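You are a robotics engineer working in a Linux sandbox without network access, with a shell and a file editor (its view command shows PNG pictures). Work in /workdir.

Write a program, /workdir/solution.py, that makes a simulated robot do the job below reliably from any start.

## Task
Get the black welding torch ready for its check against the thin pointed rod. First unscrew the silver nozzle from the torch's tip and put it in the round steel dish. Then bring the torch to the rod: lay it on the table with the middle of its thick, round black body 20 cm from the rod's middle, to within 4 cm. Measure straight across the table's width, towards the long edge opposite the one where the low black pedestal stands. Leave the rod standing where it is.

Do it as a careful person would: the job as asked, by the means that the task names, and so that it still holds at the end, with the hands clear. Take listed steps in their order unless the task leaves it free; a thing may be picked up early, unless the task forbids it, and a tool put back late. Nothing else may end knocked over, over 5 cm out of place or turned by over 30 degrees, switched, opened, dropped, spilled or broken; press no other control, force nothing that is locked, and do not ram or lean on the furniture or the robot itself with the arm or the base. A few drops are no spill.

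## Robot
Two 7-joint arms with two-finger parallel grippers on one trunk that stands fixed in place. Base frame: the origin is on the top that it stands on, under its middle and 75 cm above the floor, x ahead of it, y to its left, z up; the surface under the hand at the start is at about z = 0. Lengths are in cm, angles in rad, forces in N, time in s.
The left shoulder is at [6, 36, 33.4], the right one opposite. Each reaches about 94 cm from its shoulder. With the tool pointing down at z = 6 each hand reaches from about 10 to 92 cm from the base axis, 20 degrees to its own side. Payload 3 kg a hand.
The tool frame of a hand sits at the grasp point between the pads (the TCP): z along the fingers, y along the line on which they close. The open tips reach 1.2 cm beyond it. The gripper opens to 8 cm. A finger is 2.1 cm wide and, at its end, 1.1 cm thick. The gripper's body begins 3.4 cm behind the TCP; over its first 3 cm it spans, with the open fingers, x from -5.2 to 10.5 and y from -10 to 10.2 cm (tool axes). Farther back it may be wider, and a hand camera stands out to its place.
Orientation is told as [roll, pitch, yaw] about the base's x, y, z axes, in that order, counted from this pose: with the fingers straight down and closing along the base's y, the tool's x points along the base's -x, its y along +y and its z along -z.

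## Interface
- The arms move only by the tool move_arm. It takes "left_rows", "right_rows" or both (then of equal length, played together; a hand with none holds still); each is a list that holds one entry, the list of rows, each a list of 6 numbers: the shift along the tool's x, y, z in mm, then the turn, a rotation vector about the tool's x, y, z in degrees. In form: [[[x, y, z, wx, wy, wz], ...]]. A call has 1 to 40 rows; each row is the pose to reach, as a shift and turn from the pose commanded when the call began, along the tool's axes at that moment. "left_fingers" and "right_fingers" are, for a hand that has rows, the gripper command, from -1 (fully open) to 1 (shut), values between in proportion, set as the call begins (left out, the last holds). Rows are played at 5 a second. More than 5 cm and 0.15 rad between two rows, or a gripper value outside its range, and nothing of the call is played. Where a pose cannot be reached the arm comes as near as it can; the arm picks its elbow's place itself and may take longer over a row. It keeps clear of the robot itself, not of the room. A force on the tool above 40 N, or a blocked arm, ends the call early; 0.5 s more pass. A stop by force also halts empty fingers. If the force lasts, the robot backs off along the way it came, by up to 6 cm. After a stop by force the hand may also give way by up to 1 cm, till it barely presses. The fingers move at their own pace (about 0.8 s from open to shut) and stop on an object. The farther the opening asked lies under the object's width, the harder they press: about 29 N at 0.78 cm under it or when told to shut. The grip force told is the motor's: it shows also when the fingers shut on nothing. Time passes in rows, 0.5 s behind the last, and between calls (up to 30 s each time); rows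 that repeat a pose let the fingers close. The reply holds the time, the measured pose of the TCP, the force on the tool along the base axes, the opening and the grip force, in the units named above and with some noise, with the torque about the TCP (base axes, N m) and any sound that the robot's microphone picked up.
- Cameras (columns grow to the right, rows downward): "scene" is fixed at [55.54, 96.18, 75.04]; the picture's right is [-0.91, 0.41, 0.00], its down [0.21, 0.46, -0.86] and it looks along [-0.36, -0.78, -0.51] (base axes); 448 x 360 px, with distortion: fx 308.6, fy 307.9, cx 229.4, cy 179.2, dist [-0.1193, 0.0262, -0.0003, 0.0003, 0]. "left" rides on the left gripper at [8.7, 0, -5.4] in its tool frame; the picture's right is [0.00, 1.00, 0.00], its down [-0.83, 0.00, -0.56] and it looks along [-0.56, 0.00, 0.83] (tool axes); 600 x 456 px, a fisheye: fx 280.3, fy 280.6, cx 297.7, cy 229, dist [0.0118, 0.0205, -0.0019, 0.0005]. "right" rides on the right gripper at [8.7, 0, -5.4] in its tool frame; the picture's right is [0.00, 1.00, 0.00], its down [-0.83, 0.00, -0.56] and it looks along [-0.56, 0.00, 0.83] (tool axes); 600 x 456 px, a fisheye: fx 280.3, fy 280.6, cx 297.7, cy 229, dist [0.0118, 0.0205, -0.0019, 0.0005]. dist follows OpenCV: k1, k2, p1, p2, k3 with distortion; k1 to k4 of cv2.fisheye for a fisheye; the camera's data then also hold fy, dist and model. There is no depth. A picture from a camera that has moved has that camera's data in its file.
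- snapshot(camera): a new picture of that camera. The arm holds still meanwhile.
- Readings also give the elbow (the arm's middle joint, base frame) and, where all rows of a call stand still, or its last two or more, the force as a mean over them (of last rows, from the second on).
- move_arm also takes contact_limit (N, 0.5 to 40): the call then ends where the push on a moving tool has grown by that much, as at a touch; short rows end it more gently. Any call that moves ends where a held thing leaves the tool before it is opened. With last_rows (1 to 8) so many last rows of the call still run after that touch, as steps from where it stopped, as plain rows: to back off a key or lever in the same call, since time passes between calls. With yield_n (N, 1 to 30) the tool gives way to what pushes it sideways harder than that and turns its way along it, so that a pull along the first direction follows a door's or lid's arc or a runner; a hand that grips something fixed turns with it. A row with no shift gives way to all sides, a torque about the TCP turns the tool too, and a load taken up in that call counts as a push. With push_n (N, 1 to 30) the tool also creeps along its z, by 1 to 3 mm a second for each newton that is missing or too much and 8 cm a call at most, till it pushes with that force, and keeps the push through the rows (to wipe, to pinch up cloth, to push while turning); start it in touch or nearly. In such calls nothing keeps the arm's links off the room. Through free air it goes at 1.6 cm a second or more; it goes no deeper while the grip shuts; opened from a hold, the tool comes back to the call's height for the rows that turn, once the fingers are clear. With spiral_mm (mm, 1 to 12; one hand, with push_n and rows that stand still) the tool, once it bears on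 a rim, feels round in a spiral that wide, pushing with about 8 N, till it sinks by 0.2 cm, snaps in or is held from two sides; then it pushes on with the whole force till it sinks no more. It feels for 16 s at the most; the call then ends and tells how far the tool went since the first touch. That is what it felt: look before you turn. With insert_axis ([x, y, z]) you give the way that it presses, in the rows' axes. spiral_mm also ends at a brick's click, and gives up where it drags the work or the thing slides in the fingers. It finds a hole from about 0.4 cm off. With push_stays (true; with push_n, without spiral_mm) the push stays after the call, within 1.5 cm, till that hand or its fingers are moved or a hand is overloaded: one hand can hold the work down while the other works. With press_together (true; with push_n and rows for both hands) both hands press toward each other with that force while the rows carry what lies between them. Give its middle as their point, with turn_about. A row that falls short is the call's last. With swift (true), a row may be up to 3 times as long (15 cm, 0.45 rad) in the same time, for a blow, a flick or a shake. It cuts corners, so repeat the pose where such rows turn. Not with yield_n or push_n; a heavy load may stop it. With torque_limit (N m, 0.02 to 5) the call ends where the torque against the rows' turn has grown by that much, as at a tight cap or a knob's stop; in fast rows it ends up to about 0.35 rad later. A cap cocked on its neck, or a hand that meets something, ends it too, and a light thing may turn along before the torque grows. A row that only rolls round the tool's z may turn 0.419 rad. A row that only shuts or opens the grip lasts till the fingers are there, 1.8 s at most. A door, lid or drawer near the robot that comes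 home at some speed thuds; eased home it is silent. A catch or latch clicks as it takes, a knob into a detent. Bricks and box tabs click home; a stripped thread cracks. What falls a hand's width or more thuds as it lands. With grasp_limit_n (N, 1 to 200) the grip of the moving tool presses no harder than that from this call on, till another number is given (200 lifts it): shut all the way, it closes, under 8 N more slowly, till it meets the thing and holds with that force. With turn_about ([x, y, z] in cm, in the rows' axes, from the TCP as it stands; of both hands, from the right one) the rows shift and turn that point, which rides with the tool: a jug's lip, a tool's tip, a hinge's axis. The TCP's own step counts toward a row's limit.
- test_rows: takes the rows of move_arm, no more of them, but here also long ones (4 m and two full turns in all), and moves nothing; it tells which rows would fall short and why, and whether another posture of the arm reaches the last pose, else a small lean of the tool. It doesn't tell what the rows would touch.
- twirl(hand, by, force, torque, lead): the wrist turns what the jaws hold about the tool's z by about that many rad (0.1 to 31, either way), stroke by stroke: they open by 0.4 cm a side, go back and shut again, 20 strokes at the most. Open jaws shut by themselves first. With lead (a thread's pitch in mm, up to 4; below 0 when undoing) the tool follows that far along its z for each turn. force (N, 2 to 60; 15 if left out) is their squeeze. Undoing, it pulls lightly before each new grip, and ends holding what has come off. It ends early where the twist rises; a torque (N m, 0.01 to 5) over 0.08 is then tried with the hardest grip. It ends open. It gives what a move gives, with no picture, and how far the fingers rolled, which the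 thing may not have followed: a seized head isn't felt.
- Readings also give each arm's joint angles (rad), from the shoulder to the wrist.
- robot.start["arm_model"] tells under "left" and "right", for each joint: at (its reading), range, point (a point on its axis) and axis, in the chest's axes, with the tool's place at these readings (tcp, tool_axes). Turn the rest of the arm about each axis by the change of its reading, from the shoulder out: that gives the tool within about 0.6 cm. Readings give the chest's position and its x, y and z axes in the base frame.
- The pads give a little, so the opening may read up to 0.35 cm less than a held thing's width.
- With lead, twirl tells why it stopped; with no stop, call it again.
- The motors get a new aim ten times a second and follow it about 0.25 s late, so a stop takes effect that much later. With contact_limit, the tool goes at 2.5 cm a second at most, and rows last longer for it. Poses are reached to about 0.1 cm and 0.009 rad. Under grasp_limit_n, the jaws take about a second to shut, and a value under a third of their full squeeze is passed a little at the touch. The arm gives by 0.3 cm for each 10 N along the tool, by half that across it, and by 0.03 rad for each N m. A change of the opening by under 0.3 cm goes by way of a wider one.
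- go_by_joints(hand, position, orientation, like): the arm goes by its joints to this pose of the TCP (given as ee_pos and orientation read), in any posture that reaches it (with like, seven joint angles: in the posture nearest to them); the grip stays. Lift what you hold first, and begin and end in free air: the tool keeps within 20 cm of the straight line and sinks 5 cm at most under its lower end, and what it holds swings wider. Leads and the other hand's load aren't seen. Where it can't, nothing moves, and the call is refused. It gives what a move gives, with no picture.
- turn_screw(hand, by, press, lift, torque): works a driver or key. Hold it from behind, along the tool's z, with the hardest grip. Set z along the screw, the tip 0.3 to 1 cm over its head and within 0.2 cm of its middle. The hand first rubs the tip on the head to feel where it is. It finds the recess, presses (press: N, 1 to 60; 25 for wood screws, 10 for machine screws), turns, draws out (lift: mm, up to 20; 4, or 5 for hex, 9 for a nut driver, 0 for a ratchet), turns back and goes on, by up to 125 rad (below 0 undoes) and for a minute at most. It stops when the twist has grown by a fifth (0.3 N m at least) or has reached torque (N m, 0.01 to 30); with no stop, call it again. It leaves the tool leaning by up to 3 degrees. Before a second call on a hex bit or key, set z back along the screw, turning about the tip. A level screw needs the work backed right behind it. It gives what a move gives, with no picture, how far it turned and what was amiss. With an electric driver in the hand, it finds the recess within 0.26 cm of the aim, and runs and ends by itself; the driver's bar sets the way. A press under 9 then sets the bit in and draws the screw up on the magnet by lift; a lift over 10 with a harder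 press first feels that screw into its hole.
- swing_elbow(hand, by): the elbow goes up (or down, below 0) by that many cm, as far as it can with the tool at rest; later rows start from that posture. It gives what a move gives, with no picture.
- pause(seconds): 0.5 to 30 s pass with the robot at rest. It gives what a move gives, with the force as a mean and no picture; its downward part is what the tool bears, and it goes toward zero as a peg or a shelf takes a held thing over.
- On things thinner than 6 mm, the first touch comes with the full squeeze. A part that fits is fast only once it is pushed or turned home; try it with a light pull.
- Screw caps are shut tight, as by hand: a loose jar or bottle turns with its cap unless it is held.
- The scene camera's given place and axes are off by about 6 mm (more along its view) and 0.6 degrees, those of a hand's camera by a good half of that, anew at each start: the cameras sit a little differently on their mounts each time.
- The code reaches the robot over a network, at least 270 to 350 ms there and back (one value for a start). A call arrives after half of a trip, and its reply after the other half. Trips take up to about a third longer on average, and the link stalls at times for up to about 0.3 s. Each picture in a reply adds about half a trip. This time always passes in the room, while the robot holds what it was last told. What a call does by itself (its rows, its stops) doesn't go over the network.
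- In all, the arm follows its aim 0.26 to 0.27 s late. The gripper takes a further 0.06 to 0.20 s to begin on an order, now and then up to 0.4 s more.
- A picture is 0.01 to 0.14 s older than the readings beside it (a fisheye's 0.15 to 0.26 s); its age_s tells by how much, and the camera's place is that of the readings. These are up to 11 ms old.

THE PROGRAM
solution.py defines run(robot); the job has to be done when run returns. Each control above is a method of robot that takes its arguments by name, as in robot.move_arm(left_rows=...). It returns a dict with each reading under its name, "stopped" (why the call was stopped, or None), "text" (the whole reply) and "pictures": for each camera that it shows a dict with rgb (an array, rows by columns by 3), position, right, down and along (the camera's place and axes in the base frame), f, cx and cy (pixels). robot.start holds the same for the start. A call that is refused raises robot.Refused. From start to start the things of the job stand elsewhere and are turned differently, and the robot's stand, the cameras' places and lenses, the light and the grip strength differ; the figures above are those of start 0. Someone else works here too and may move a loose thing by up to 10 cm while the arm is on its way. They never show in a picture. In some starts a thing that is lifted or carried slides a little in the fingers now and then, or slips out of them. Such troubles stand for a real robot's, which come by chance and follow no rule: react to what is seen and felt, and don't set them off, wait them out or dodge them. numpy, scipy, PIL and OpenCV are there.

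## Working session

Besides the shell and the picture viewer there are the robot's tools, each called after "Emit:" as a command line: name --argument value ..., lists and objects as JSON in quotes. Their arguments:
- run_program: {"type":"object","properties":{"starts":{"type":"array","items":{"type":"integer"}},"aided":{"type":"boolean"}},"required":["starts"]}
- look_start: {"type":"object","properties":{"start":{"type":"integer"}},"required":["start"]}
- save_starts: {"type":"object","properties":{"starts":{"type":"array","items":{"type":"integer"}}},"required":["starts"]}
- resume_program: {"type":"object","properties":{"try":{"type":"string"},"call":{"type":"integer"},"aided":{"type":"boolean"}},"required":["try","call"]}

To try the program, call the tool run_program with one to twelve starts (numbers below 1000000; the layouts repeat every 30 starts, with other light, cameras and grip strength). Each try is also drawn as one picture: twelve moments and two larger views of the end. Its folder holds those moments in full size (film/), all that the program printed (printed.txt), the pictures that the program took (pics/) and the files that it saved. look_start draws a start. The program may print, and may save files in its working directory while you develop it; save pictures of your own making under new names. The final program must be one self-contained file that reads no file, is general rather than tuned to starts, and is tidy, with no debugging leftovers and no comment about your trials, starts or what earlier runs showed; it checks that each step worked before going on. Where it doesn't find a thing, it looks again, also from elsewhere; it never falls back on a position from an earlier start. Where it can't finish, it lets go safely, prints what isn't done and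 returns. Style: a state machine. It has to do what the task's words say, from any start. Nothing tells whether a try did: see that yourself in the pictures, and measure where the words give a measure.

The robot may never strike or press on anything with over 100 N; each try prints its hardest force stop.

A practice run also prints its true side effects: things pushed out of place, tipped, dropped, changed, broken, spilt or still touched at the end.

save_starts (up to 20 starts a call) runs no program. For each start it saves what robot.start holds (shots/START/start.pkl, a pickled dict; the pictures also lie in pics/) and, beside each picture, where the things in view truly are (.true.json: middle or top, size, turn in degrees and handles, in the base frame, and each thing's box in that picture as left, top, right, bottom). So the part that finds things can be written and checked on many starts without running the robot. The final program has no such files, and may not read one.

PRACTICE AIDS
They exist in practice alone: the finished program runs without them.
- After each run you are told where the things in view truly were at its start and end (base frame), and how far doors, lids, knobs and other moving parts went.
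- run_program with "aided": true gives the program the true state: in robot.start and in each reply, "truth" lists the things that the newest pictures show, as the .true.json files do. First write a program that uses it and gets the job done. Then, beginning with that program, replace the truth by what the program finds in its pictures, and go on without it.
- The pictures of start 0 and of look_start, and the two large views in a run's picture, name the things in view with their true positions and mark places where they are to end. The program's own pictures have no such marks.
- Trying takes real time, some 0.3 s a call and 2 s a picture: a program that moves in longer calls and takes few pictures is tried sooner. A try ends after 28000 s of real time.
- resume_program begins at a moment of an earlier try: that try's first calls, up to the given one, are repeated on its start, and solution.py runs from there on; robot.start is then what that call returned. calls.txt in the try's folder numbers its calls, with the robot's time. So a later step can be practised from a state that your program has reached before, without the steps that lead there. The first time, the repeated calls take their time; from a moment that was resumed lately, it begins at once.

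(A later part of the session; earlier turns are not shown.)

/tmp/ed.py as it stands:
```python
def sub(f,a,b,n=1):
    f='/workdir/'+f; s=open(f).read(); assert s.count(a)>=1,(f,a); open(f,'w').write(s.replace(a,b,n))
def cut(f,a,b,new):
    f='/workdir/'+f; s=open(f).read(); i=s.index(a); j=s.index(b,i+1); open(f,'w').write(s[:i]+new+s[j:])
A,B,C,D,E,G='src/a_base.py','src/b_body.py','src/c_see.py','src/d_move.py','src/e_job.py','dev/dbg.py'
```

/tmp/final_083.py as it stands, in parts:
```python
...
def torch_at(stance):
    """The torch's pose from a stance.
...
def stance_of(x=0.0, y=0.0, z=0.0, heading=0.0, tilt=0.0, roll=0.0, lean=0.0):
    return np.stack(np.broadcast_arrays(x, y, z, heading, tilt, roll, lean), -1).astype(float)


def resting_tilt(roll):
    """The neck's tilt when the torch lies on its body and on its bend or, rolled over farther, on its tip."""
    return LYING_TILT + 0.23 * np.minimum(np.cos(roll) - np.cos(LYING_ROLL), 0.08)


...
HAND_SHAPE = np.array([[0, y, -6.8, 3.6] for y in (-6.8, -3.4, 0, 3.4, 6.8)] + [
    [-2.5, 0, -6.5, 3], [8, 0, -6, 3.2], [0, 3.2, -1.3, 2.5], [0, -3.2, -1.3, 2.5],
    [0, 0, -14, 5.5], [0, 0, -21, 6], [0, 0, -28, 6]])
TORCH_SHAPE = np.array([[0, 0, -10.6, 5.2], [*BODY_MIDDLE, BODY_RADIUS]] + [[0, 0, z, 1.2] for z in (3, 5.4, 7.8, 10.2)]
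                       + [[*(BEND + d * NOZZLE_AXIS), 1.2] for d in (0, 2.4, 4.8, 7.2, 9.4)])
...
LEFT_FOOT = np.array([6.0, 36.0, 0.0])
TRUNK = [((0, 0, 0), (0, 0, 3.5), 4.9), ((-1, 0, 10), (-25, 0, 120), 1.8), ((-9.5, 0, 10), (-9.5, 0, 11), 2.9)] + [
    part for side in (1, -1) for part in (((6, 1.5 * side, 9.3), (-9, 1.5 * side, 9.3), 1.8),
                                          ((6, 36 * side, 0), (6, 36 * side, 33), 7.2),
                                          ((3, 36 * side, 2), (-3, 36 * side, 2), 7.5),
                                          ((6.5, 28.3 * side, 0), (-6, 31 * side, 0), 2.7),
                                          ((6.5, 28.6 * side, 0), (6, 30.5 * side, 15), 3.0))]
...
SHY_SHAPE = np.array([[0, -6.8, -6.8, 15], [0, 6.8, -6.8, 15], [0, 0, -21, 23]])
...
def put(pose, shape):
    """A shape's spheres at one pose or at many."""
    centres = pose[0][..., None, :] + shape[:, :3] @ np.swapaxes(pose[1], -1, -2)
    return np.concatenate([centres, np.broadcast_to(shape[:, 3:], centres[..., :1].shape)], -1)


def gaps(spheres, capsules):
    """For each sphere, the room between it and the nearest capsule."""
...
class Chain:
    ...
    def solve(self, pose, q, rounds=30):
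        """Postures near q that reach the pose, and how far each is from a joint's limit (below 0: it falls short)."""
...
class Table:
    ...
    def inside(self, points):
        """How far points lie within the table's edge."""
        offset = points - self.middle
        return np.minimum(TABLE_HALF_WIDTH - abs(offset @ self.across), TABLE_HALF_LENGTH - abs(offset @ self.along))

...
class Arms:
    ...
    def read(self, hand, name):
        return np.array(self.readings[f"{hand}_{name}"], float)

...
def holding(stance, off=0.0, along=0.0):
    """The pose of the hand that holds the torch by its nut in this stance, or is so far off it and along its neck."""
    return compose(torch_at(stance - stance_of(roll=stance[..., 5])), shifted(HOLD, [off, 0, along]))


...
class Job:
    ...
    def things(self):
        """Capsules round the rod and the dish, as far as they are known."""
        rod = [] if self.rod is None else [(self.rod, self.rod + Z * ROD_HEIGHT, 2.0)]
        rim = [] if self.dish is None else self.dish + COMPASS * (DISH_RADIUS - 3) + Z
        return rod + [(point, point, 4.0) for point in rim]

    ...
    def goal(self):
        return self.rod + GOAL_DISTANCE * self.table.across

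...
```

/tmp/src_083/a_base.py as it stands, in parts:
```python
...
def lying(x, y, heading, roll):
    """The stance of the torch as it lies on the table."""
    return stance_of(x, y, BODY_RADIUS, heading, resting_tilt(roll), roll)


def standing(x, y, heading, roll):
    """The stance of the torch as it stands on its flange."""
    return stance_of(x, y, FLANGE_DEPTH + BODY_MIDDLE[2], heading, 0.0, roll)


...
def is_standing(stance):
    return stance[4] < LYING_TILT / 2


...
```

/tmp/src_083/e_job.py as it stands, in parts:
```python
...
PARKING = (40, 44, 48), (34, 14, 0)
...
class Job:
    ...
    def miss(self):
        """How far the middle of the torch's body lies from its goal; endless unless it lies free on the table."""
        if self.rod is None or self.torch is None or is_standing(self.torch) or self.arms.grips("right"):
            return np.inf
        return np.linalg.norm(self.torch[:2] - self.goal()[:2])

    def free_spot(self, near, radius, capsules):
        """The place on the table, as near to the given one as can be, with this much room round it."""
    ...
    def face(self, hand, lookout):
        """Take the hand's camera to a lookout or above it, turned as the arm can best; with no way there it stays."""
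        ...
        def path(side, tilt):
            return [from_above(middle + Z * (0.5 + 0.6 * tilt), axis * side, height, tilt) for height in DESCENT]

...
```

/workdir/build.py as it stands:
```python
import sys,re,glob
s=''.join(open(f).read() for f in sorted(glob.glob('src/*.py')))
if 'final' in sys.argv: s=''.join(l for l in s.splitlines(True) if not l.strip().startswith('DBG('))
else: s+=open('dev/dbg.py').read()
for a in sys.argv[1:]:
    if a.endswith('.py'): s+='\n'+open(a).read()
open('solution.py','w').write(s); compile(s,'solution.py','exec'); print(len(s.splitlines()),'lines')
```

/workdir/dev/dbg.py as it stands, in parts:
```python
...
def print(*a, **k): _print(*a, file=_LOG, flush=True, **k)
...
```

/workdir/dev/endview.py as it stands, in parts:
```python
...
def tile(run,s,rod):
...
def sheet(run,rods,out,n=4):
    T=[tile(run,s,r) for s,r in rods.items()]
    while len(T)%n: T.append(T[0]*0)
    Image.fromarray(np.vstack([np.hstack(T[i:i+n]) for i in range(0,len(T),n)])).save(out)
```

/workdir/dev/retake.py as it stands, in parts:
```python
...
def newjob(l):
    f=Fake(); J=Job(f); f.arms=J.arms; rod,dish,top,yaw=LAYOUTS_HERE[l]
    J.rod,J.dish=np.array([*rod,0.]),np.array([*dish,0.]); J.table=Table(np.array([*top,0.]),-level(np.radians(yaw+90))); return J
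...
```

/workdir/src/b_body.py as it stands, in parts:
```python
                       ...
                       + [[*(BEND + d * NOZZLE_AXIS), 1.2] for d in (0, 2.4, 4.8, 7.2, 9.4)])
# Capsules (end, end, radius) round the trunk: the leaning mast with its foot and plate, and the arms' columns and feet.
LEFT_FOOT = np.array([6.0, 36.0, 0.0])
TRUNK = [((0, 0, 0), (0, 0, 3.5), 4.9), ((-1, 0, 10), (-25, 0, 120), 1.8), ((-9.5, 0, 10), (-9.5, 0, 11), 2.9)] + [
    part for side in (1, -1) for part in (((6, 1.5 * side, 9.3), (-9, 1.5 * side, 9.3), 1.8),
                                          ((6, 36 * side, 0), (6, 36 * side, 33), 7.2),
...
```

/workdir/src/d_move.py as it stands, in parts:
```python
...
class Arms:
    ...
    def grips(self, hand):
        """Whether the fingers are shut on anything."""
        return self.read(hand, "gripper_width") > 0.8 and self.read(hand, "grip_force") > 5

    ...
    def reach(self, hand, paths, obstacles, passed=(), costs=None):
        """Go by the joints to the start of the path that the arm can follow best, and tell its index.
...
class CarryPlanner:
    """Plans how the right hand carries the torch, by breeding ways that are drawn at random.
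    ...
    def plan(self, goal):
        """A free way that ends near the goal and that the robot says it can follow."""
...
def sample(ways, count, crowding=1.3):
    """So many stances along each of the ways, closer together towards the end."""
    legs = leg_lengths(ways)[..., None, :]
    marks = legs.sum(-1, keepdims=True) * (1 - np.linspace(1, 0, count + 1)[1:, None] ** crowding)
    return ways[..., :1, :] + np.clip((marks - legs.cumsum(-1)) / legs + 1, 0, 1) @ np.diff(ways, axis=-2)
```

```bash
cd /workdir && cat dev/p9.py; echo ------; cat dev/g1.py; echo ------; cat dev/p10.py; echo -----; cat dev/retake.py | head -60
```

```text
exec(open('dev/p5.py').read().split("if __name__")[0]); exec(open('dev/lay.py').read())
class FA:
    chains=chains; rng=np.random.default_rng(0)
    def read(s,h,n): return np.array(R[h+'_'+n])
    def shape(s,h): return chains[h].shape(s.read(h,'joint angles')[None])[0]
def planner(s,start):
    job=Job.__new__(Job); rod,dish,top,yaw=LAYOUTS_HERE[s]
    job.rod,job.dish=np.array([*rod,0.]),np.array([*dish,0.]); job.table=Table(np.array([*top,0.]),-level(np.radians(yaw+90)))
    goal=job.goal()
    return CarryPlanner(FA(),job.table,job.things(),start,lambda ends: np.polyval([0.03,0.3,0],((at_rest(ends)-goal)**2).sum(1))),goal
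if __name__=='__main__':
  for s in (22,6,29):
    P,goal=planner(s,out[0][1][0]); print('layout',s,goal)
    W=np.array([o[1] for o in out if o[0]==s]); T=[parse(o[3]) for o in out if o[0]==s]
    sc,good=P.rate(W,60)
    for w,t,c,g in list(zip(W,T,sc,good))[:30]:
        print(' %5.1f %d'%(c,g),(at_rest(w[-1])-goal)[:2].round(1),'h %.1f lean %.1f z %d'%(w[-1,3],w[-1,6],w[:,2].max()),'endroom %.1f'%P.room(w[-1:])[0],t[0],t[1][-16:])
------
LAY = LAYOUTS_HERE
def stand_end(self):
    a = self.arms; self.face("left", PARKING); DBG('q', a.read("right", "joint angles"), a.read("left", "joint angles"))
    for s in PICK:
        rod, dish, top, yaw = LAY[s]
        self.rod, self.dish = np.array([*rod, 0.]), np.array([*dish, 0.]); self.table = Table(np.array([*top, 0.]), -level(np.radians(yaw + 90)))
        goal = self.goal(); DBG('LAYOUT', s); t0 = _time.process_time()
        P = CarryPlanner(a, self.table, self.things(), self.torch, lambda ends: np.polyval([0.03, 0.3, 0], ((ends[:, :2] - goal[:2]) ** 2).sum(1)), [])
        try: way = P.plan(lying(*goal[:2], 0, self.torch[5]))
        except NoWay: _print(s, 'NONE', len(P.refused)); continue
        st = sample(way[1:], 100)
        _print(s, len(P.refused), goal[:2], (way[-1][:3] - goal)[:2].round(1), way[-1][[3, 6]].round(1), int(way[:, 2].max()), 'room %.1f %.1f' % (P.room(st).min(), P.room(way[-1:])[0]), int(_time.process_time() - t0))
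Job.meet_nozzle = stand_end
------
exec(open('dev/p7.py').read().split("if __name__=='__main__':\n  for")[0])
pl=chains['left'].forward(ql[None]); print('left points',pl[2][0].round(0).tolist(),pl[0])
lp=pl[2][0]
left=[((6,36,0),(6,36,33),0),(lp[1],lp[2],0),(lp[3],lp[4],0),(lp[4],pl[0][0],0)]
pts=ch.forward(Q)[2]
def d(p,c): return gaps(np.c_[p,np.zeros(len(p))],c)
F={'tcp':P,'h-7':P-7*RR[:,:,2],'h-14':P-14*RR[:,:,2],'h-21':P-21*RR[:,:,2],'wrist':pts[:,4],'elbow':pts[:,3],'fore':(pts[:,3]+pts[:,4])/2}
for n,p in F.items():
    x=d(p,left); print(n,'ok',np.sort(x[ok])[[0,3,10,30,100]].round(1),'other',np.quantile(x[other],[0,.25,.5,.75,1]).round(1))
for i in np.where(other)[0]: print(P[i].round(0),pts[i,4].round(0),[round(d(p[i:i+1],left)[0]) for p in F.values()],[round(d(F['wrist'][i:i+1],[c])[0]) for c in left])
-----
exec(open('dev/lg.py').read()); exec(open('dev/lay.py').read())
import re,os,collections
def DBG(*a): pass
start=pickle.load(open('shots/1/start.pkl','rb'))
class Fake:
    Refused=RuntimeError
    def __init__(s): s.start=start
    def go_by_joints(s,hand,position,orientation,like):
        r=dict(s.arms.readings); r[hand+'_joint angles']=like; r[hand+'_ee_pos']=position; r[hand+'_orientation']=orientation; r['stopped']=None; return r
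    def test_rows(s,**k): return {'text':'every row is ok'}
def newjob(l):
    f=Fake(); J=Job(f); f.arms=J.arms; rod,dish,top,yaw=LAYOUTS_HERE[l]
    J.rod,J.dish=np.array([*rod,0.]),np.array([*dish,0.]); J.table=Table(np.array([*top,0.]),-level(np.radians(yaw+90))); return J
def drops():
    rng=np.random.default_rng(1); out=[]
    for d in sorted(glob.glob('runs/068_*')+glob.glob('runs/071_*')+glob.glob('runs/070_*')):
        s=open(d+'/log.txt').read(); l=int(d.split('start')[1])%30
        if '== lay_torch' not in s: continue
        s=s[s.index('== lay_torch'):]; s=s[:s.index('lifted')] if 'lifted' in s else s
        m=re.findall(r'carry (\[\[.*\]\]) \[(.*?)\]',s)
        if not m: continue
        free=np.array(eval(m[-1][0])); end=np.array(m[-1][1].split(),float)
        way=np.array([standing(48,-19,1.5,1.42)]+[[*f,1.42,0] for f in free]+[end])
        for st in sample(way,6,1)[:-1]:
            p=st[:3]+level(st[3])*rng.uniform(0,11)*(1-st[4]/1.76)*1.5+rng.normal(size=3)*2
            out.append((l,lying(p[0],p[1],st[3]+rng.normal()*0.3,1.42*rng.choice([1,-1]))))
    return out
if __name__=='__main__':
  C=collections.Counter()
  for l,t in drops():
    J=newjob(l); J.torch=t
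    if gaps(put(torch_at(t),TORCH_SHAPE),[(J.rod,J.rod+Z*13,0.8)]+J.things()[1:]+TRUNK).min()<0: C['collides']+=1; continue
    res={}
    for hand in HANDS:
        J=newjob(l); J.torch=t
        J.face(OTHER[hand],PARKING); J.face(hand,LOOKOUTS[0][1]); r0=J.arms.readings
        col=np.array([6,36*(1 if hand=='right' else -1),0.]); sh,el=J.arms.shape(OTHER[hand])[[0,5],:3]
        for name,leans,aw,rod in (('now',[0],((20,7),(9,0),(0,0)),2.0),('lean',[0,-.3,.3],((20,7),(9,0),(0,0)),1.0),('short',[0,-.3,.3],((14,2),(9,0),(0,0)),1.0)):
            J.arms.readings=r0
            ch=[t+stance_of(roll=-a,lean=a) for a in leans]
            paths=[[holding(s,*a) for a in aw] for s in ch]
            paths=[p for p in paths if min(gaps(put(q,SHY_SHAPE),[(col,sh,0),(sh,el,0)]).min() for q in p)>-1]
            try:
                if not paths: raise NoWay()
                J.arms.reach(hand,paths,[(J.rod,J.rod+Z*ROD_HEIGHT,rod)]+J.things()[1:],J.torch_shape()); res[hand,name]=1
            except NoWay: res[hand,name]=0
    C['n']+=1
    for k,v in res.items(): C[k]+=v
    for name in ('now','lean','short'): C['either',name]+=max(res['left',name],res['right',name])
    if not res['right','now']: print(l,t[[0,1,3]].round(1),'miss %.1f'%J.miss(),[res[k] for k in sorted(res)],flush=True)
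  print(sorted(res)); print(C)
```

```bash
cd /workdir && cp /tmp/final_083.py /tmp/x.py; cat > dev/ends.py <<'E'
exec(open('dev/retake.py').read().split("def drops")[0])
def table(l,N=150000):
    J=newjob(l); g=J.goal(); rng=np.random.default_rng(0)
    r=3.2*np.sqrt(rng.random(N)); a=rng.uniform(0,6.283,N); lean=rng.choice([-.3,0,.3],N)
    st=stance_of(g[0]+r*np.cos(a),g[1]+r*np.sin(a),4.9,rng.uniform(-np.pi,np.pi,N),resting_tilt(1.42+lean),1.42,lean)
    torch=put(torch_at(st),TORCH_SHAPE); h=holding(st); hand=put(h,HAND_SHAPE)
    F=dict(tt=gaps(torch,TRUNK).min(-1),ht=gaps(hand,TRUNK).min(-1),trod=gaps(torch,J.things()).min(-1)-1,hrod=gaps(hand,J.things()).min(-1)-1,
      shy=gaps(put(h,SHY_SHAPE[:2]),[(LEFT_FOOT,LEFT_FOOT+12*Z,.6)]).min(-1),tab=np.minimum(J.table.inside(torch[...,:3]).min(-1)-1,J.table.inside(st[:,:3])-6))
    return J,st,r,F
if __name__=='__main__':
  for l in map(int,sys.argv[1:]):
    J,st,r,F=table(l); print('layout',l,J.goal()[:2])
    for m in (0,0.8,1.5):
        room=np.min([F['tt']-m]+[v for k,v in F.items() if k!='tt'],0)
        ok=np.where(room>-0.5)[0]
        ch=J.arms.chains['right']; q,mar=ch.solve(holding(st[ok]),np.tile(ch.home,(len(ok),1)),40) if len(ok) else (0,np.array([]))
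        ok=ok[mar>0.05]; kinds=np.round(st[ok,3]/0.8); out=[]
        for k in np.unique(kinds):
            i=ok[kinds==k]; c=3*np.exp(-room[i].clip(0))+6*np.maximum(.2-room[i],0)+0.03*r[i]**4+.3*r[i]**2+4*abs(st[i,6]); j=i[c.argmin()]; out.append((c.min(),j))
        for c,j in sorted(out)[:3]:
            print('  m',m,'cost %.1f'%c,(st[j,:2]-J.goal()[:2]).round(1),'h %.2f lean %.1f'%(st[j,3],st[j,6]),' '.join('%s %.1f'%(k,v[j]) for k,v in F.items()))
E
head -12 dev/lg.py | cut -c1-200; time python3 dev/ends.py 22 29 5
```

```text
import time,glob,pickle,sys
def DBG(*a): print(*[round(float(x), 2) if isinstance(x, (float, np.floating)) else x for x in a],end='; ')
for f in sorted(glob.glob('src/*.py')): exec(open(f).read())
np.set_printoptions(precision=2,suppress=True,linewidth=200)
def load(run): return pickle.load(open(f'runs/{run}/log.pkl','rb'))
def toolv(v,h): r=v['readings']; return np.array(r[h+'_ee_pos']),Rotation.from_euler('xyz',r[h+'_orientation']).as_matrix()@TOOL_DOWN
def view(L,v,masked=HANDS):
    p=v['picture']; c=v['camera']
    if c in HANDS: p=dict(p,position=p['position']+toolv(v,c)[1]@v['errors'][c])
    sp=[s for h in masked for s in Chain(L['arm_model'][h],np.array([0,0,33.4])).shape(np.array([v['readings'][h+'_joint angles']]))[0] if s[3]>2.5]
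    return View(p,sp)
def crop(V,P,r,size=300,im=None):
layout 22 [ 2.6 10.4]
  m 0 cost 3.1 [0.9 0.1] h -0.27 lean 0.3 tt 1.3 ht 0.7 trod 0.8 hrod 0.6 shy 10.1 tab 10.5
  m 0 cost 4.3 [1.4 0.1] h 2.41 lean -0.3 tt 0.3 ht 4.5 trod 7.5 hrod 17.8 shy 0.5 tab 0.3
  m 0 cost 7.0 [ 0.7 -0.6] h -0.40 lean 0.0 tt 0.6 ht -0.4 trod 4.0 hrod -0.2 shy 10.8 tab 10.3
  m 0.8 cost 3.2 [0.9 0.1] h -0.27 lean 0.3 tt 1.3 ht 0.7 trod 0.8 hrod 0.6 shy 10.1 tab 10.5
  m 0.8 cost 6.7 [0.6 0.8] h 2.40 lean -0.3 tt 0.6 ht 4.3 trod 8.3 hrod 18.7 shy 0.0 tab -0.2
  m 0.8 cost 7.0 [ 0.7 -0.6] h -0.40 lean 0.0 tt 0.6 ht -0.4 trod 4.0 hrod -0.2 shy 10.8 tab 10.3
  m 1.5 cost 3.8 [0.9 0.8] h -0.30 lean 0.3 tt 2.1 ht 0.4 trod 0.6 hrod 0.4 shy 9.6 tab 10.5
  m 1.5 cost 7.6 [ 1.1 -0.3] h -0.42 lean 0.0 tt 1.0 ht -0.2 trod 3.8 hrod -0.5 shy 10.9 tab 10.7
  m 1.5 cost 8.9 [0.7 1.2] h 2.41 lean -0.3 tt 1.0 ht 4.3 trod 8.1 hrod 18.6 shy -0.1 tab -0.5
layout 29 [ 4.9 12.1]
  m 0 cost 1.9 [-0.1  0. ] h -0.30 lean 0.3 tt 3.3 ht 1.5 trod 1.7 hrod 1.6 shy 9.4 tab 11.8
  m 0 cost 2.0 [-0.  -0.7] h -0.44 lean 0.0 tt 2.6 ht 0.7 trod 5.1 hrod 0.5 shy 10.5 tab 11.9
  m 0 cost 4.2 [-0.1 -1.6] h 2.44 lean -0.3 tt 0.5 ht 4.3 trod 9.3 hrod 19.2 shy 0.4 tab 0.4
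  m 0.8 cost 1.9 [-0.1  0. ] h -0.30 lean 0.3 tt 3.3 ht 1.5 trod 1.7 hrod 1.6 shy 9.4 tab 11.8
  m 0.8 cost 2.0 [-0.  -0.7] h -0.44 lean 0.0 tt 2.6 ht 0.7 trod 5.1 hrod 0.5 shy 10.5 tab 11.9
  m 0.8 cost 4.6 [ 1.  -1.3] h 2.50 lean -0.3 tt 1.3 ht 4.0 trod 8.0 hrod 18.3 shy 0.2 tab 0.4
  m 1.5 cost 1.9 [-0.1  0. ] h -0.30 lean 0.3 tt 3.3 ht 1.5 trod 1.7 hrod 1.6 shy 9.4 tab 11.8
  m 1.5 cost 2.0 [-0.  -0.7] h -0.44 lean 0.0 tt 2.6 ht 0.7 trod 5.1 hrod 0.5 shy 10.5 tab 11.9
  m 1.5 cost 5.8 [ 1.6 -1.2] h 2.54 lean -0.3 tt 1.8 ht 3.8 trod 7.2 hrod 17.7 shy 0.4 tab 0.2
layout 5 [10.  2.]
  m 0 cost 2.9 [1.7 0.3] h -1.32 lean 0.0 tt 0.6 ht 3.1 trod 10.4 hrod 5.9 shy 29.7 tab 13.7
  m 0 cost 3.2 [1.4 1. ] h -1.15 lean 0.0 tt 0.4 ht 3.5 trod 10.7 hrod 3.4 shy 27.9 tab 13.4
  m 0 cost 4.4 [ 1.8 -0.5] h 1.70 lean 0.3 tt 0.5 ht 0.6 trod 10.1 hrod 9.2 shy 8.6 tab 13.8
  m 0.8 cost 4.9 [2.3 0.5] h -1.36 lean 0.0 tt 1.0 ht 3.1 trod 9.8 hrod 5.9 shy 29.9 tab 14.3
  m 0.8 cost 5.6 [2.  1.6] h -1.16 lean 0.0 tt 1.0 ht 3.5 trod 10.1 hrod 2.8 shy 27.7 tab 14.0
  m 0.8 cost 6.4 [ 2.3 -0.6] h 1.74 lean 0.3 tt 1.0 ht 0.2 trod 9.4 hrod 9.3 shy 8.9 tab 14.3
  m 1.5 cost 8.3 [3.1 0.4] h -1.36 lean 0.0 tt 1.7 ht 3.4 trod 9.0 hrod 5.4 shy 30.3 tab 15.1
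  m 1.5 cost 9.6 [2.5 1.6] h -1.19 lean 0.0 tt 1.5 ht 3.6 trod 9.6 hrod 2.7 shy 28.0 tab 14.5
  m 1.5 cost 9.6 [ 3.1 -0.2] h 1.72 lean 0.3 tt 1.7 ht 0.9 trod 8.6 hrod 8.8 shy 8.4 tab 15.1
real	0m19.529s
user	0m17.146s
sys	0m2.533s
```

```bash
cd /workdir && cat > dev/tt.py <<'E'
exec(open('dev/lg.py').read())
import re
rows=[]
for f in sorted(sum((glob.glob(f'runs/{r}_*/log.txt') for r in sys.argv[1:]),[])):
    s=open(f).read(); m=re.findall(r'  check \[(.*?)\] \[.*?\] (\S+)',s); c=re.findall(r'carry \[\[.*\]\] \[(.*?)\]',s)
    if not m: continue
    st=np.array(m[-1][0].split(),float); pl=np.array(c[-1].split(),float)
    T=put(torch_at(st),TORCH_SHAPE); g=np.array([gaps(T,[k]) for k in TRUNK]); i=np.unravel_index(g.argmin(),g.shape)
    n=int(f.split('start')[1].split('/')[0])
    rows.append((g.min(),n%30,n,'part %d sphere %d'%i,'planned %.1f'%gaps(put(torch_at(pl),TORCH_SHAPE),TRUNK).min(),'miss',m[-1][1],'moved',(st-pl)[:2].round(1),'lean',pl[6]))
for r in sorted(rows,key=lambda r:r[0])[:22]: print('%.1f'%r[0],*r[1:])
print('moved max',sorted(round(float(np.linalg.norm(r[8])),1) for r in rows)[-12:],len(rows))
E
python3 dev/tt.py 077 078 081 082 084
```

```text
0.3 22 562 part 0 sphere 1 planned 0.3 miss 0.85 moved [0.1 0. ] lean 0.3
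0.4 22 532 part 0 sphere 0 planned 1.0 miss 1.33 moved [-0.1 -0.5] lean 0.28
0.7 5 515 part 3 sphere 1 planned 0.8 miss 2.38 moved [-0.  -0.4] lean 0.0
0.8 13 523 part 7 sphere 0 planned 0.4 miss 2.38 moved [ 0.4 -0.3] lean 0.03
0.9 26 506 part 3 sphere 1 planned 1.0 miss 1.06 moved [-0.1 -0.1] lean 0.0
0.9 13 553 part 7 sphere 0 planned 0.5 miss 2.14 moved [ 0.3 -0.3] lean 0.28
1.0 5 605 part 3 sphere 1 planned 0.7 miss 2.83 moved [-0.2  0.8] lean 0.01
1.2 5 545 part 3 sphere 1 planned 0.8 miss 2.85 moved [0.4 0.3] lean -0.05
1.2 0 510 part 12 sphere 0 planned 0.3 miss 1.51 moved [0.2 0.7] lean 0.0
1.2 5 575 part 3 sphere 1 planned 0.9 miss 3.05 moved [0.3 0.3] lean 0.05
1.3 18 528 part 8 sphere 1 planned 1.1 miss 2.18 moved [0.2 0.1] lean -0.0
1.3 6 516 part 3 sphere 1 planned 1.3 miss 1.16 moved [ 0.  -0.1] lean 0.0
1.6 17 527 part 8 sphere 1 planned 1.7 miss 0.81 moved [-0.   0.3] lean 0.08
2.4 9 519 part 7 sphere 0 planned 4.2 miss 1.84 moved [1.3 1.5] lean 0.18
2.4 4 514 part 8 sphere 1 planned 2.3 miss 1.14 moved [ 0.1 -0.1] lean -0.0
2.5 2 512 part 8 sphere 0 planned 2.4 miss 0.73 moved [0.1 0. ] lean -0.0
2.5 0 540 part 12 sphere 1 planned 2.3 miss 0.92 moved [0.1 0.3] lean -0.3
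3.2 29 539 part 0 sphere 1 planned 2.7 miss 0.41 moved [0.3 0.4] lean 0.07
3.3 14 524 part 8 sphere 0 planned 3.1 miss 0.74 moved [ 0.2 -0.1] lean 0.01
3.4 7 517 part 8 sphere 0 planned 3.0 miss 0.52 moved [0.5 0. ] lean -0.0
4.0 1 601 part 3 sphere 1 planned 4.0 miss 0.24 moved [ 0.3 -0.4] lean -0.0
4.2 1 511 part 3 sphere 0 planned 4.1 miss 0.56 moved [ 0.2 -0.2] lean -0.01
moved max [0.5, 0.5, 0.5, 0.5, 0.5, 0.6, 0.6, 0.7, 0.8, 0.9, 2.0, 2.4] 38
```

```bash
cd /workdir && python3 - <<'E'
import sys; sys.path.insert(0,'/workdir/dev')
from endview import *
sheet('086',{612:(25.8,-13.5),613:(32.4,22),614:(34.1,-2.2),615:(47.3,11.8),616:(40.2,-8.2),617:(31.6,-4.6),618:(30,-3.4),619:(41.8,6),620:(39.1,2.9),621:(39.1,3.7),622:(22.6,10.4),623:(41.8,9.3)},'/workdir/v/end086.png')
E
```

```text
(no output)
```

View /workdir/v/end086.png

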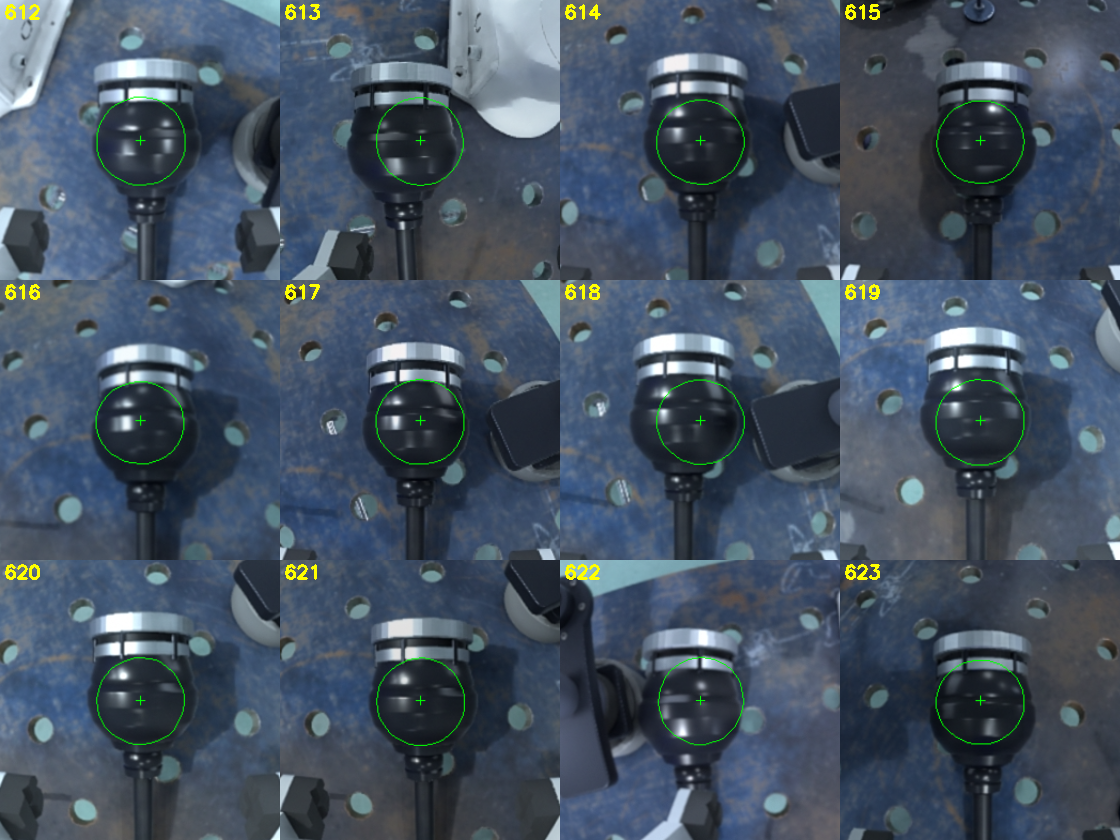

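```bash
cd /workdir && sed -i 's/sorted(out)\[:3\]/sorted(out)[:2]/' dev/ends.py && python3 dev/ends.py 13 0 26 6 18 | grep -v "m 1.5"
```

```text
layout 13 [12.4 22. ]
  m 0 cost 2.8 [ 1.6 -0.8] h -1.64 lean 0.0 tt 0.7 ht 1.7 trod 10.2 hrod 10.9 shy 9.8 tab 13.1
  m 0 cost 4.3 [1.2 1.4] h -2.20 lean 0.3 tt 1.2 ht 0.5 trod 8.8 hrod 16.4 shy 1.5 tab 0.5
  m 0.8 cost 4.2 [ 1.7 -1.1] h -1.66 lean 0.0 tt 1.0 ht 1.5 trod 10.0 hrod 11.3 shy 10.0 tab 12.8
  m 0.8 cost 4.4 [1.3 0.8] h -2.22 lean 0.3 tt 1.2 ht 0.4 trod 8.5 hrod 16.6 shy 1.8 tab 0.3
layout 0 [  1.36 -20.04]
  m 0 cost 0.8 [0.3 0.9] h 3.09 lean 0.0 tt 1.8 ht 3.2 trod 8.4 hrod 16.5 shy 34.5 tab 1.9
  m 0 cost 1.7 [-0.3  1.2] h 2.79 lean 0.0 tt 1.0 ht 1.7 trod 9.6 hrod 15.8 shy 30.9 tab 6.6
  m 0.8 cost 1.4 [-0.5  1. ] h 3.10 lean 0.0 tt 2.0 ht 3.5 trod 8.7 hrod 17.0 shy 34.7 tab 1.2
  m 0.8 cost 2.9 [0.2 1.7] h 2.79 lean 0.0 tt 1.3 ht 1.3 trod 9.0 hrod 15.1 shy 30.3 tab 7.3
layout 26 [9. 6.]
  m 0 cost 1.4 [0.6 0.8] h -0.96 lean 0.0 tt 1.1 ht 1.1 trod 11.1 hrod 2.0 shy 22.1 tab 11.6
  m 0 cost 2.3 [0.7 0.1] h 2.47 lean 0.0 tt 0.4 ht 0.8 trod 8.1 hrod 17.0 shy 2.1 tab 0.3
  m 0.8 cost 2.3 [0.7 1.3] h -0.94 lean 0.0 tt 1.5 ht 1.0 trod 10.6 hrod 1.5 shy 21.6 tab 11.7
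  m 0.8 cost 3.2 [1.4 0.1] h -1.21 lean 0.0 tt 1.1 ht 0.2 trod 10.7 hrod 4.7 shy 25.0 tab 12.4
layout 6 [11.  4.]
  m 0 cost 1.2 [1.  0.5] h -1.14 lean 0.0 tt 1.3 ht 2.9 trod 11.1 hrod 4.0 shy 26.6 tab 14.0
  m 0 cost 1.2 [1.  0.5] h -1.21 lean 0.0 tt 1.3 ht 2.3 trod 11.1 hrod 4.9 shy 27.1 tab 14.0
  m 0.8 cost 2.1 [1.3 0.6] h -1.28 lean 0.0 tt 1.6 ht 1.8 trod 10.8 hrod 5.5 shy 27.6 tab 14.3
  m 0.8 cost 2.1 [1.2 0.7] h -1.08 lean 0.0 tt 1.5 ht 3.4 trod 10.9 hrod 2.9 shy 26.1 tab 14.2
layout 18 [10. -3.]
  m 0 cost 2.5 [ 1.4 -0.5] h 1.30 lean 0.0 tt 0.6 ht 2.3 trod 9.6 hrod 5.8 shy 11.5 tab 13.4
  m 0 cost 2.5 [ 1.5 -0.5] h 1.13 lean 0.0 tt 0.6 ht 3.5 trod 9.4 hrod 3.5 shy 11.3 tab 13.5
  m 0.8 cost 4.2 [ 1.9 -0.7] h 1.34 lean 0.0 tt 1.0 ht 2.1 trod 9.7 hrod 5.7 shy 11.8 tab 13.9
  m 0.8 cost 4.3 [ 2.  -0.6] h 1.15 lean 0.0 tt 1.0 ht 3.6 trod 9.2 hrod 3.3 shy 11.4 tab 14.0
```

```bash
cd /workdir && python3 - <<'E'
exec(open('/tmp/ed.py').read())
sub(B,"TRUNK = [((0, 0, 0), (0, 0, 3.5), 4.9),","TRUNK = [((0, 0, 0), (0, 0, 3.5), 5.8),") if "TRUNK = [" in open(B).read() else sub(A,"TRUNK = [((0, 0, 0), (0, 0, 3.5), 4.9),","TRUNK = [((0, 0, 0), (0, 0, 3.5), 5.8),")
f=B if "TRUNK = [" in open(B).read() else A
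sub(f,"# Capsules (end, end, radius) round the trunk: the leaning mast with its foot and plate, and the arms' columns and feet.\n",
"# Capsules (end, end, radius) round the trunk: the leaning mast with its foot and plate, and the arms' columns and feet.\n# They leave a little room, so a thing touches the trunk only if it reaches this deep into them.\nTOUCHING = 0.4\n")
sub(E,'''        if self.rod is None or self.torch is None or is_standing(self.torch) or self.arms.grips("right"):
            return np.inf
''','''        if self.rod is None or self.torch is None or is_standing(self.torch) or self.arms.grips("right"):
            return np.inf
        if gaps(put(torch_at(self.torch), TORCH_SHAPE), TRUNK).min() < -TOUCHING:
            return np.inf
''')
E
cat > dev/p11.py <<'E'
exec(open('dev/retake.py').read().split("def drops")[0])
def one(l,seed):
    J=newjob(l); rng=np.random.default_rng(seed); J.arms.rng=rng; J.rod=J.rod+np.r_[rng.normal(size=2)*0.2,0]
    J.torch=standing(48,-19,1.5,1.42); J.face('left',PARKING)
    J.arms.reach('right',[[holding(J.torch)]],[])
    goal=lying(*J.goal()[:2],0,1.42); t=time.time()
    P=CarryPlanner(J.arms,J.table,J.things(),J.torch,lambda e: np.polyval([0.03,0.3,0],((e-goal)[:,:2]**2).sum(1)),[])
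    try: w=P.plan(goal)
    except NoWay: print(l,seed,'NONE'); return
    T=put(torch_at(w[-1]),TORCH_SHAPE)
    print(l,seed,'refused',len(P.refused),(w[-1]-goal)[:2].round(1),'h %.2f lean %.2f'%(w[-1,3],w[-1,6]),'tt %.1f room %.1f'%(gaps(T,TRUNK).min(),P.room(sample(w[1:],100)).min()),'zmax %d'%w[:,2].max(),'%ds'%(time.time()-t),flush=True)
for l in map(int,sys.argv[2:]):
    for seed in range(int(sys.argv[1])): one(l,seed)
E
OMP_NUM_THREADS=1 timeout 550 python3 dev/p11.py 10 22 > /tmp/a.txt & OMP_NUM_THREADS=1 timeout 550 python3 dev/p11.py 3 29 5 13 12 > /tmp/b.txt; wait; cat /tmp/a.txt /tmp/b.txt
```

```text
22 0 refused 0 [ 1.3 -0.1] h -0.30 lean 0.24 tt 0.4 room -4.2 zmax 32 14s
22 1 refused 0 [ 0.5 -0.1] h -0.23 lean 0.30 tt 0.3 room 0.3 zmax 17 10s
22 2 refused 0 [0.2 0.1] h -0.22 lean 0.30 tt 0.1 room 0.1 zmax 20 15s
22 3 refused 0 [0.6 0.3] h -0.27 lean 0.28 tt 0.2 room -2.2 zmax 17 16s
22 4 refused 0 [ 0.8 -0.1] h -0.26 lean 0.26 tt 0.2 room 0.0 zmax 18 17s
22 5 refused 0 [1.  0.1] h -0.26 lean 0.29 tt 0.2 room 0.2 zmax 26 12s
22 6 refused 0 [ 1.  -0.2] h -0.30 lean 0.21 tt 0.6 room -2.2 zmax 18 13s
22 7 refused 0 [ 1.  -0.1] h -0.25 lean 0.30 tt 0.4 room 0.4 zmax 18 16s
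22 8 refused 0 [1.8 0.7] h 2.43 lean -0.28 tt 0.1 room -4.1 zmax 22 11s
22 9 refused 7 [ 1.1 -0. ] h -0.25 lean 0.30 tt 0.4 room 0.2 zmax 22 58s
29 0 refused 0 [-0.  -0.2] h -0.30 lean 0.24 tt 2.2 room -3.6 zmax 17 12s
29 1 refused 0 [-0.  -0.6] h -0.30 lean 0.21 tt 2.0 room 1.2 zmax 17 15s
29 2 refused 0 [ 0.1 -0.2] h -0.33 lean 0.20 tt 2.2 room -2.0 zmax 16 16s
5 0 refused 0 [1.9 1.2] h -1.16 lean -0.05 tt 0.8 room 0.3 zmax 10 14s
5 1 refused 0 [2.  0.6] h -1.26 lean -0.00 tt 0.9 room 0.4 zmax 20 15s
5 2 refused 0 [2.1 0.7] h -1.27 lean 0.01 tt 0.9 room 0.4 zmax 10 17s
13 0 refused 0 [ 0.1 -1.8] h -0.16 lean 0.26 tt 0.5 room 0.5 zmax 10 15s
13 1 refused 0 [ 1.8 -0.6] h -1.55 lean -0.14 tt 0.4 room 0.4 zmax 10 11s
13 2 refused 0 [ 1.6 -0.7] h -1.63 lean -0.21 tt 0.7 room 0.7 zmax 10 18s
12 0 refused 0 [-0.3  0.6] h 0.34 lean -0.17 tt 3.5 room 1.1 zmax 21 12s
12 1 refused 0 [-0.1  0.2] h 0.46 lean -0.01 tt 3.7 room 0.6 zmax 14 11s
12 2 refused 0 [-0.4  0.6] h 0.33 lean -0.30 tt 3.5 room 0.9 zmax 16 12s
```

```bash
cd /workdir && echo "GOOD_ENOUGH = 0" > dev/x_relay.py && python3 build.py dev/x_relay.py
```

```text
1429 lines
```

Emit:
run_program --starts '[562,532,553,575]' --aided true

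```text
start 562: the program ran to its end; ended at 474 s after 199 calls; force stops 0; side effects: none; picture: runs/087_start562/film.png
truly, at the start (base frame, cm): welding torch middle [46.9, -21.4, 3.9], turned -19.0 degrees; gas nozzle middle [42.4, -5.9, 1.1], turned -19.0 degrees; steel parts dish middle [43.8, 23.9, 2.1], turned 155.0 degrees; welding table top top [25.0, 15.0, 0.0], turned -90.0 degrees; contact tip middle [44.9, 26.2, 1.7], turned -115.0 degrees; contact tip middle [44.1, 24.6, 1.7], turned -110.0 degrees; contact tip middle [43.4, 23.1, 1.7], turned -105.0 degrees; contact tip middle [42.7, 21.5, 1.7], turned -100.0 degrees
truly, at the end (base frame, cm): welding torch middle [10.7, 4.8, 5.5], turned -150.0 degrees; gas nozzle middle [46.9, 22.7, 2.4], turned -25.0 degrees; steel parts dish middle [43.8, 23.9, 2.1], turned 155.0 degrees; welding table top top [25.0, 15.0, 0.0], turned -90.0 degrees; thin pointed rod middle [22.6, 10.4, 6.9], turned -78.0 degrees; contact tip middle [44.9, 26.2, 1.7], turned -115.0 degrees; contact tip middle [44.2, 24.6, 1.7], turned -110.0 degrees; contact tip middle [43.4, 23.1, 1.7], turned -105.0 degrees; contact tip middle [42.7, 21.5, 1.7], turned -100.0 degrees
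    check [ 3.67 10.33  4.9  -0.19  1.69  1.72  0.  ] [22.55 10.29  0.  ] 1.13
    check [ 3.32 10.74  4.9  -0.31  1.76  1.43  0.  ] [22.55 10.3   0.  ] 0.91

start 532: the program ran to its end; ended at 494 s after 190 calls; force stops 1, the hardest at 40 N; side effects: none; picture: runs/087_start532/film.png
truly, at the start (base frame, cm): welding torch middle [46.9, -21.4, 3.9], turned -19.0 degrees; gas nozzle middle [42.4, -5.9, 1.1], turned -19.0 degrees; steel parts dish middle [43.8, 23.9, 2.1], turned 155.0 degrees; welding table top top [25.0, 15.0, 0.0], turned -90.0 degrees; contact tip middle [42.7, 21.5, 1.7], turned -100.0 degrees; contact tip middle [43.4, 23.1, 1.7], turned -105.0 degrees; contact tip middle [44.1, 24.6, 1.7], turned -110.0 degrees; contact tip middle [44.9, 26.2, 1.7], turned -115.0 degrees
truly, at the end (base frame, cm): welding torch middle [10.5, 5.0, 3.2], turned -146.0 degrees; gas nozzle middle [46.4, 23.2, 2.4], turned -25.0 degrees; steel parts dish middle [43.8, 23.9, 2.1], turned 155.0 degrees; welding table top top [25.0, 15.0, 0.0], turned -90.0 degrees; thin pointed rod middle [22.8, 10.4, 6.9], turned -78.0 degrees; contact tip middle [44.9, 26.2, 1.7], turned -115.0 degrees; contact tip middle [44.1, 24.6, 1.7], turned -110.0 degrees; contact tip middle [42.7, 21.5, 1.7], turned -100.0 degrees; contact tip middle [43.4, 23.1, 1.7], turned -105.0 degrees
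    check [ 3.05  9.98  4.9  -0.14  1.69  1.72  0.  ] [22.27 10.38  0.  ] 0.77
Trouble: the right arm was stopped: stopped in row 8 (right hand): the force on the tool passed its limit at 4
    check [ 3.16 10.12  4.9   6.06  1.77  1.37  0.  ] [22.54 10.34  0.  ] 0.67

start 553: the program ran to its end; ended at 425 s after 171 calls; force stops 0; side effects: none; picture: runs/087_start553/film.png
truly, at the start (base frame, cm): welding torch middle [51.9, -21.4, 3.9], turned -19.0 degrees; gas nozzle middle [47.4, -5.9, 1.1], turned -19.0 degrees; steel parts dish middle [54.0, 33.3, 2.1], turned -44.0 degrees; welding table top top [30.0, 15.0, 0.0], turned -90.0 degrees; contact tip middle [52.3, 31.5, 1.7], turned 46.0 degrees; contact tip middle [53.4, 32.7, 1.7], turned 51.0 degrees; contact tip middle [54.6, 34.0, 1.7], turned 56.0 degrees; contact tip middle [55.8, 35.2, 1.7], turned 61.0 degrees; thin pointed rod middle [32.4, 22.0, 6.9], turned -78.0 degrees
truly, at the end (base frame, cm): welding torch middle [11.7, 12.6, 3.8], turned 136.0 degrees; gas nozzle middle [56.7, 31.1, 2.4], turned -46.0 degrees; steel parts dish middle [54.0, 33.3, 2.1], turned -44.0 degrees; welding table top top [30.0, 15.0, 0.0], turned -90.0 degrees; thin pointed rod middle [32.4, 22.0, 6.9], turned -78.0 degrees; contact tip middle [52.3, 31.5, 1.7], turned 46.0 degrees; contact tip middle [53.5, 32.7, 1.7], turned 51.0 degrees; contact tip middle [54.6, 33.9, 1.7], turned 56.0 degrees; contact tip middle [55.8, 35.2, 1.7], turned 61.0 degrees
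    check [14.55 19.94  4.9  -1.4   1.76  1.43  0.  ] [32.4  21.92  0.  ] 2.81
    check [15.73 20.76  4.9  -1.63  1.76  1.42  0.  ] [32.4  21.91  0.  ] 3.36

start 575: the program ran to its end; ended at 606 s after 209 calls; force stops 1, the hardest at 40 N; side effects: none; picture: runs/087_start575/film.png
truly, at the start (base frame, cm): welding torch middle [51.9, -21.4, 3.9], turned -19.0 degrees; gas nozzle middle [47.4, -5.9, 1.1], turned -19.0 degrees; steel parts dish middle [57.5, 8.6, 2.1], turned -80.0 degrees; welding table top top [30.0, 15.0, 0.0], turned -90.0 degrees; contact tip middle [55.0, 8.2, 1.7], turned 10.0 degrees; contact tip middle [56.7, 8.5, 1.7], turned 15.0 degrees; contact tip middle [58.4, 8.8, 1.7], turned 20.0 degrees; contact tip middle [60.1, 9.1, 1.7], turned 25.0 degrees; thin pointed rod middle [29.7, 2.1, 6.9], turned -78.0 degrees
truly, at the end (base frame, cm): welding torch middle [11.1, -6.2, 3.8], turned 155.0 degrees; gas nozzle middle [58.5, 5.4, 2.4], turned -81.0 degrees; steel parts dish middle [57.5, 8.6, 2.1], turned -80.0 degrees; welding table top top [30.0, 15.0, 0.0], turned -90.0 degrees; thin pointed rod middle [29.7, 2.1, 6.9], turned -78.0 degrees
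    check [12.14  2.96  4.9  -1.31  1.76  1.4   0.  ] [29.5   2.29  0.  ] 2.77
Trouble: there is no free way for the torch
Trouble: the right arm finds no free way
Trouble: the right arm finds no free way
Trouble: there is no free way for the torch
```

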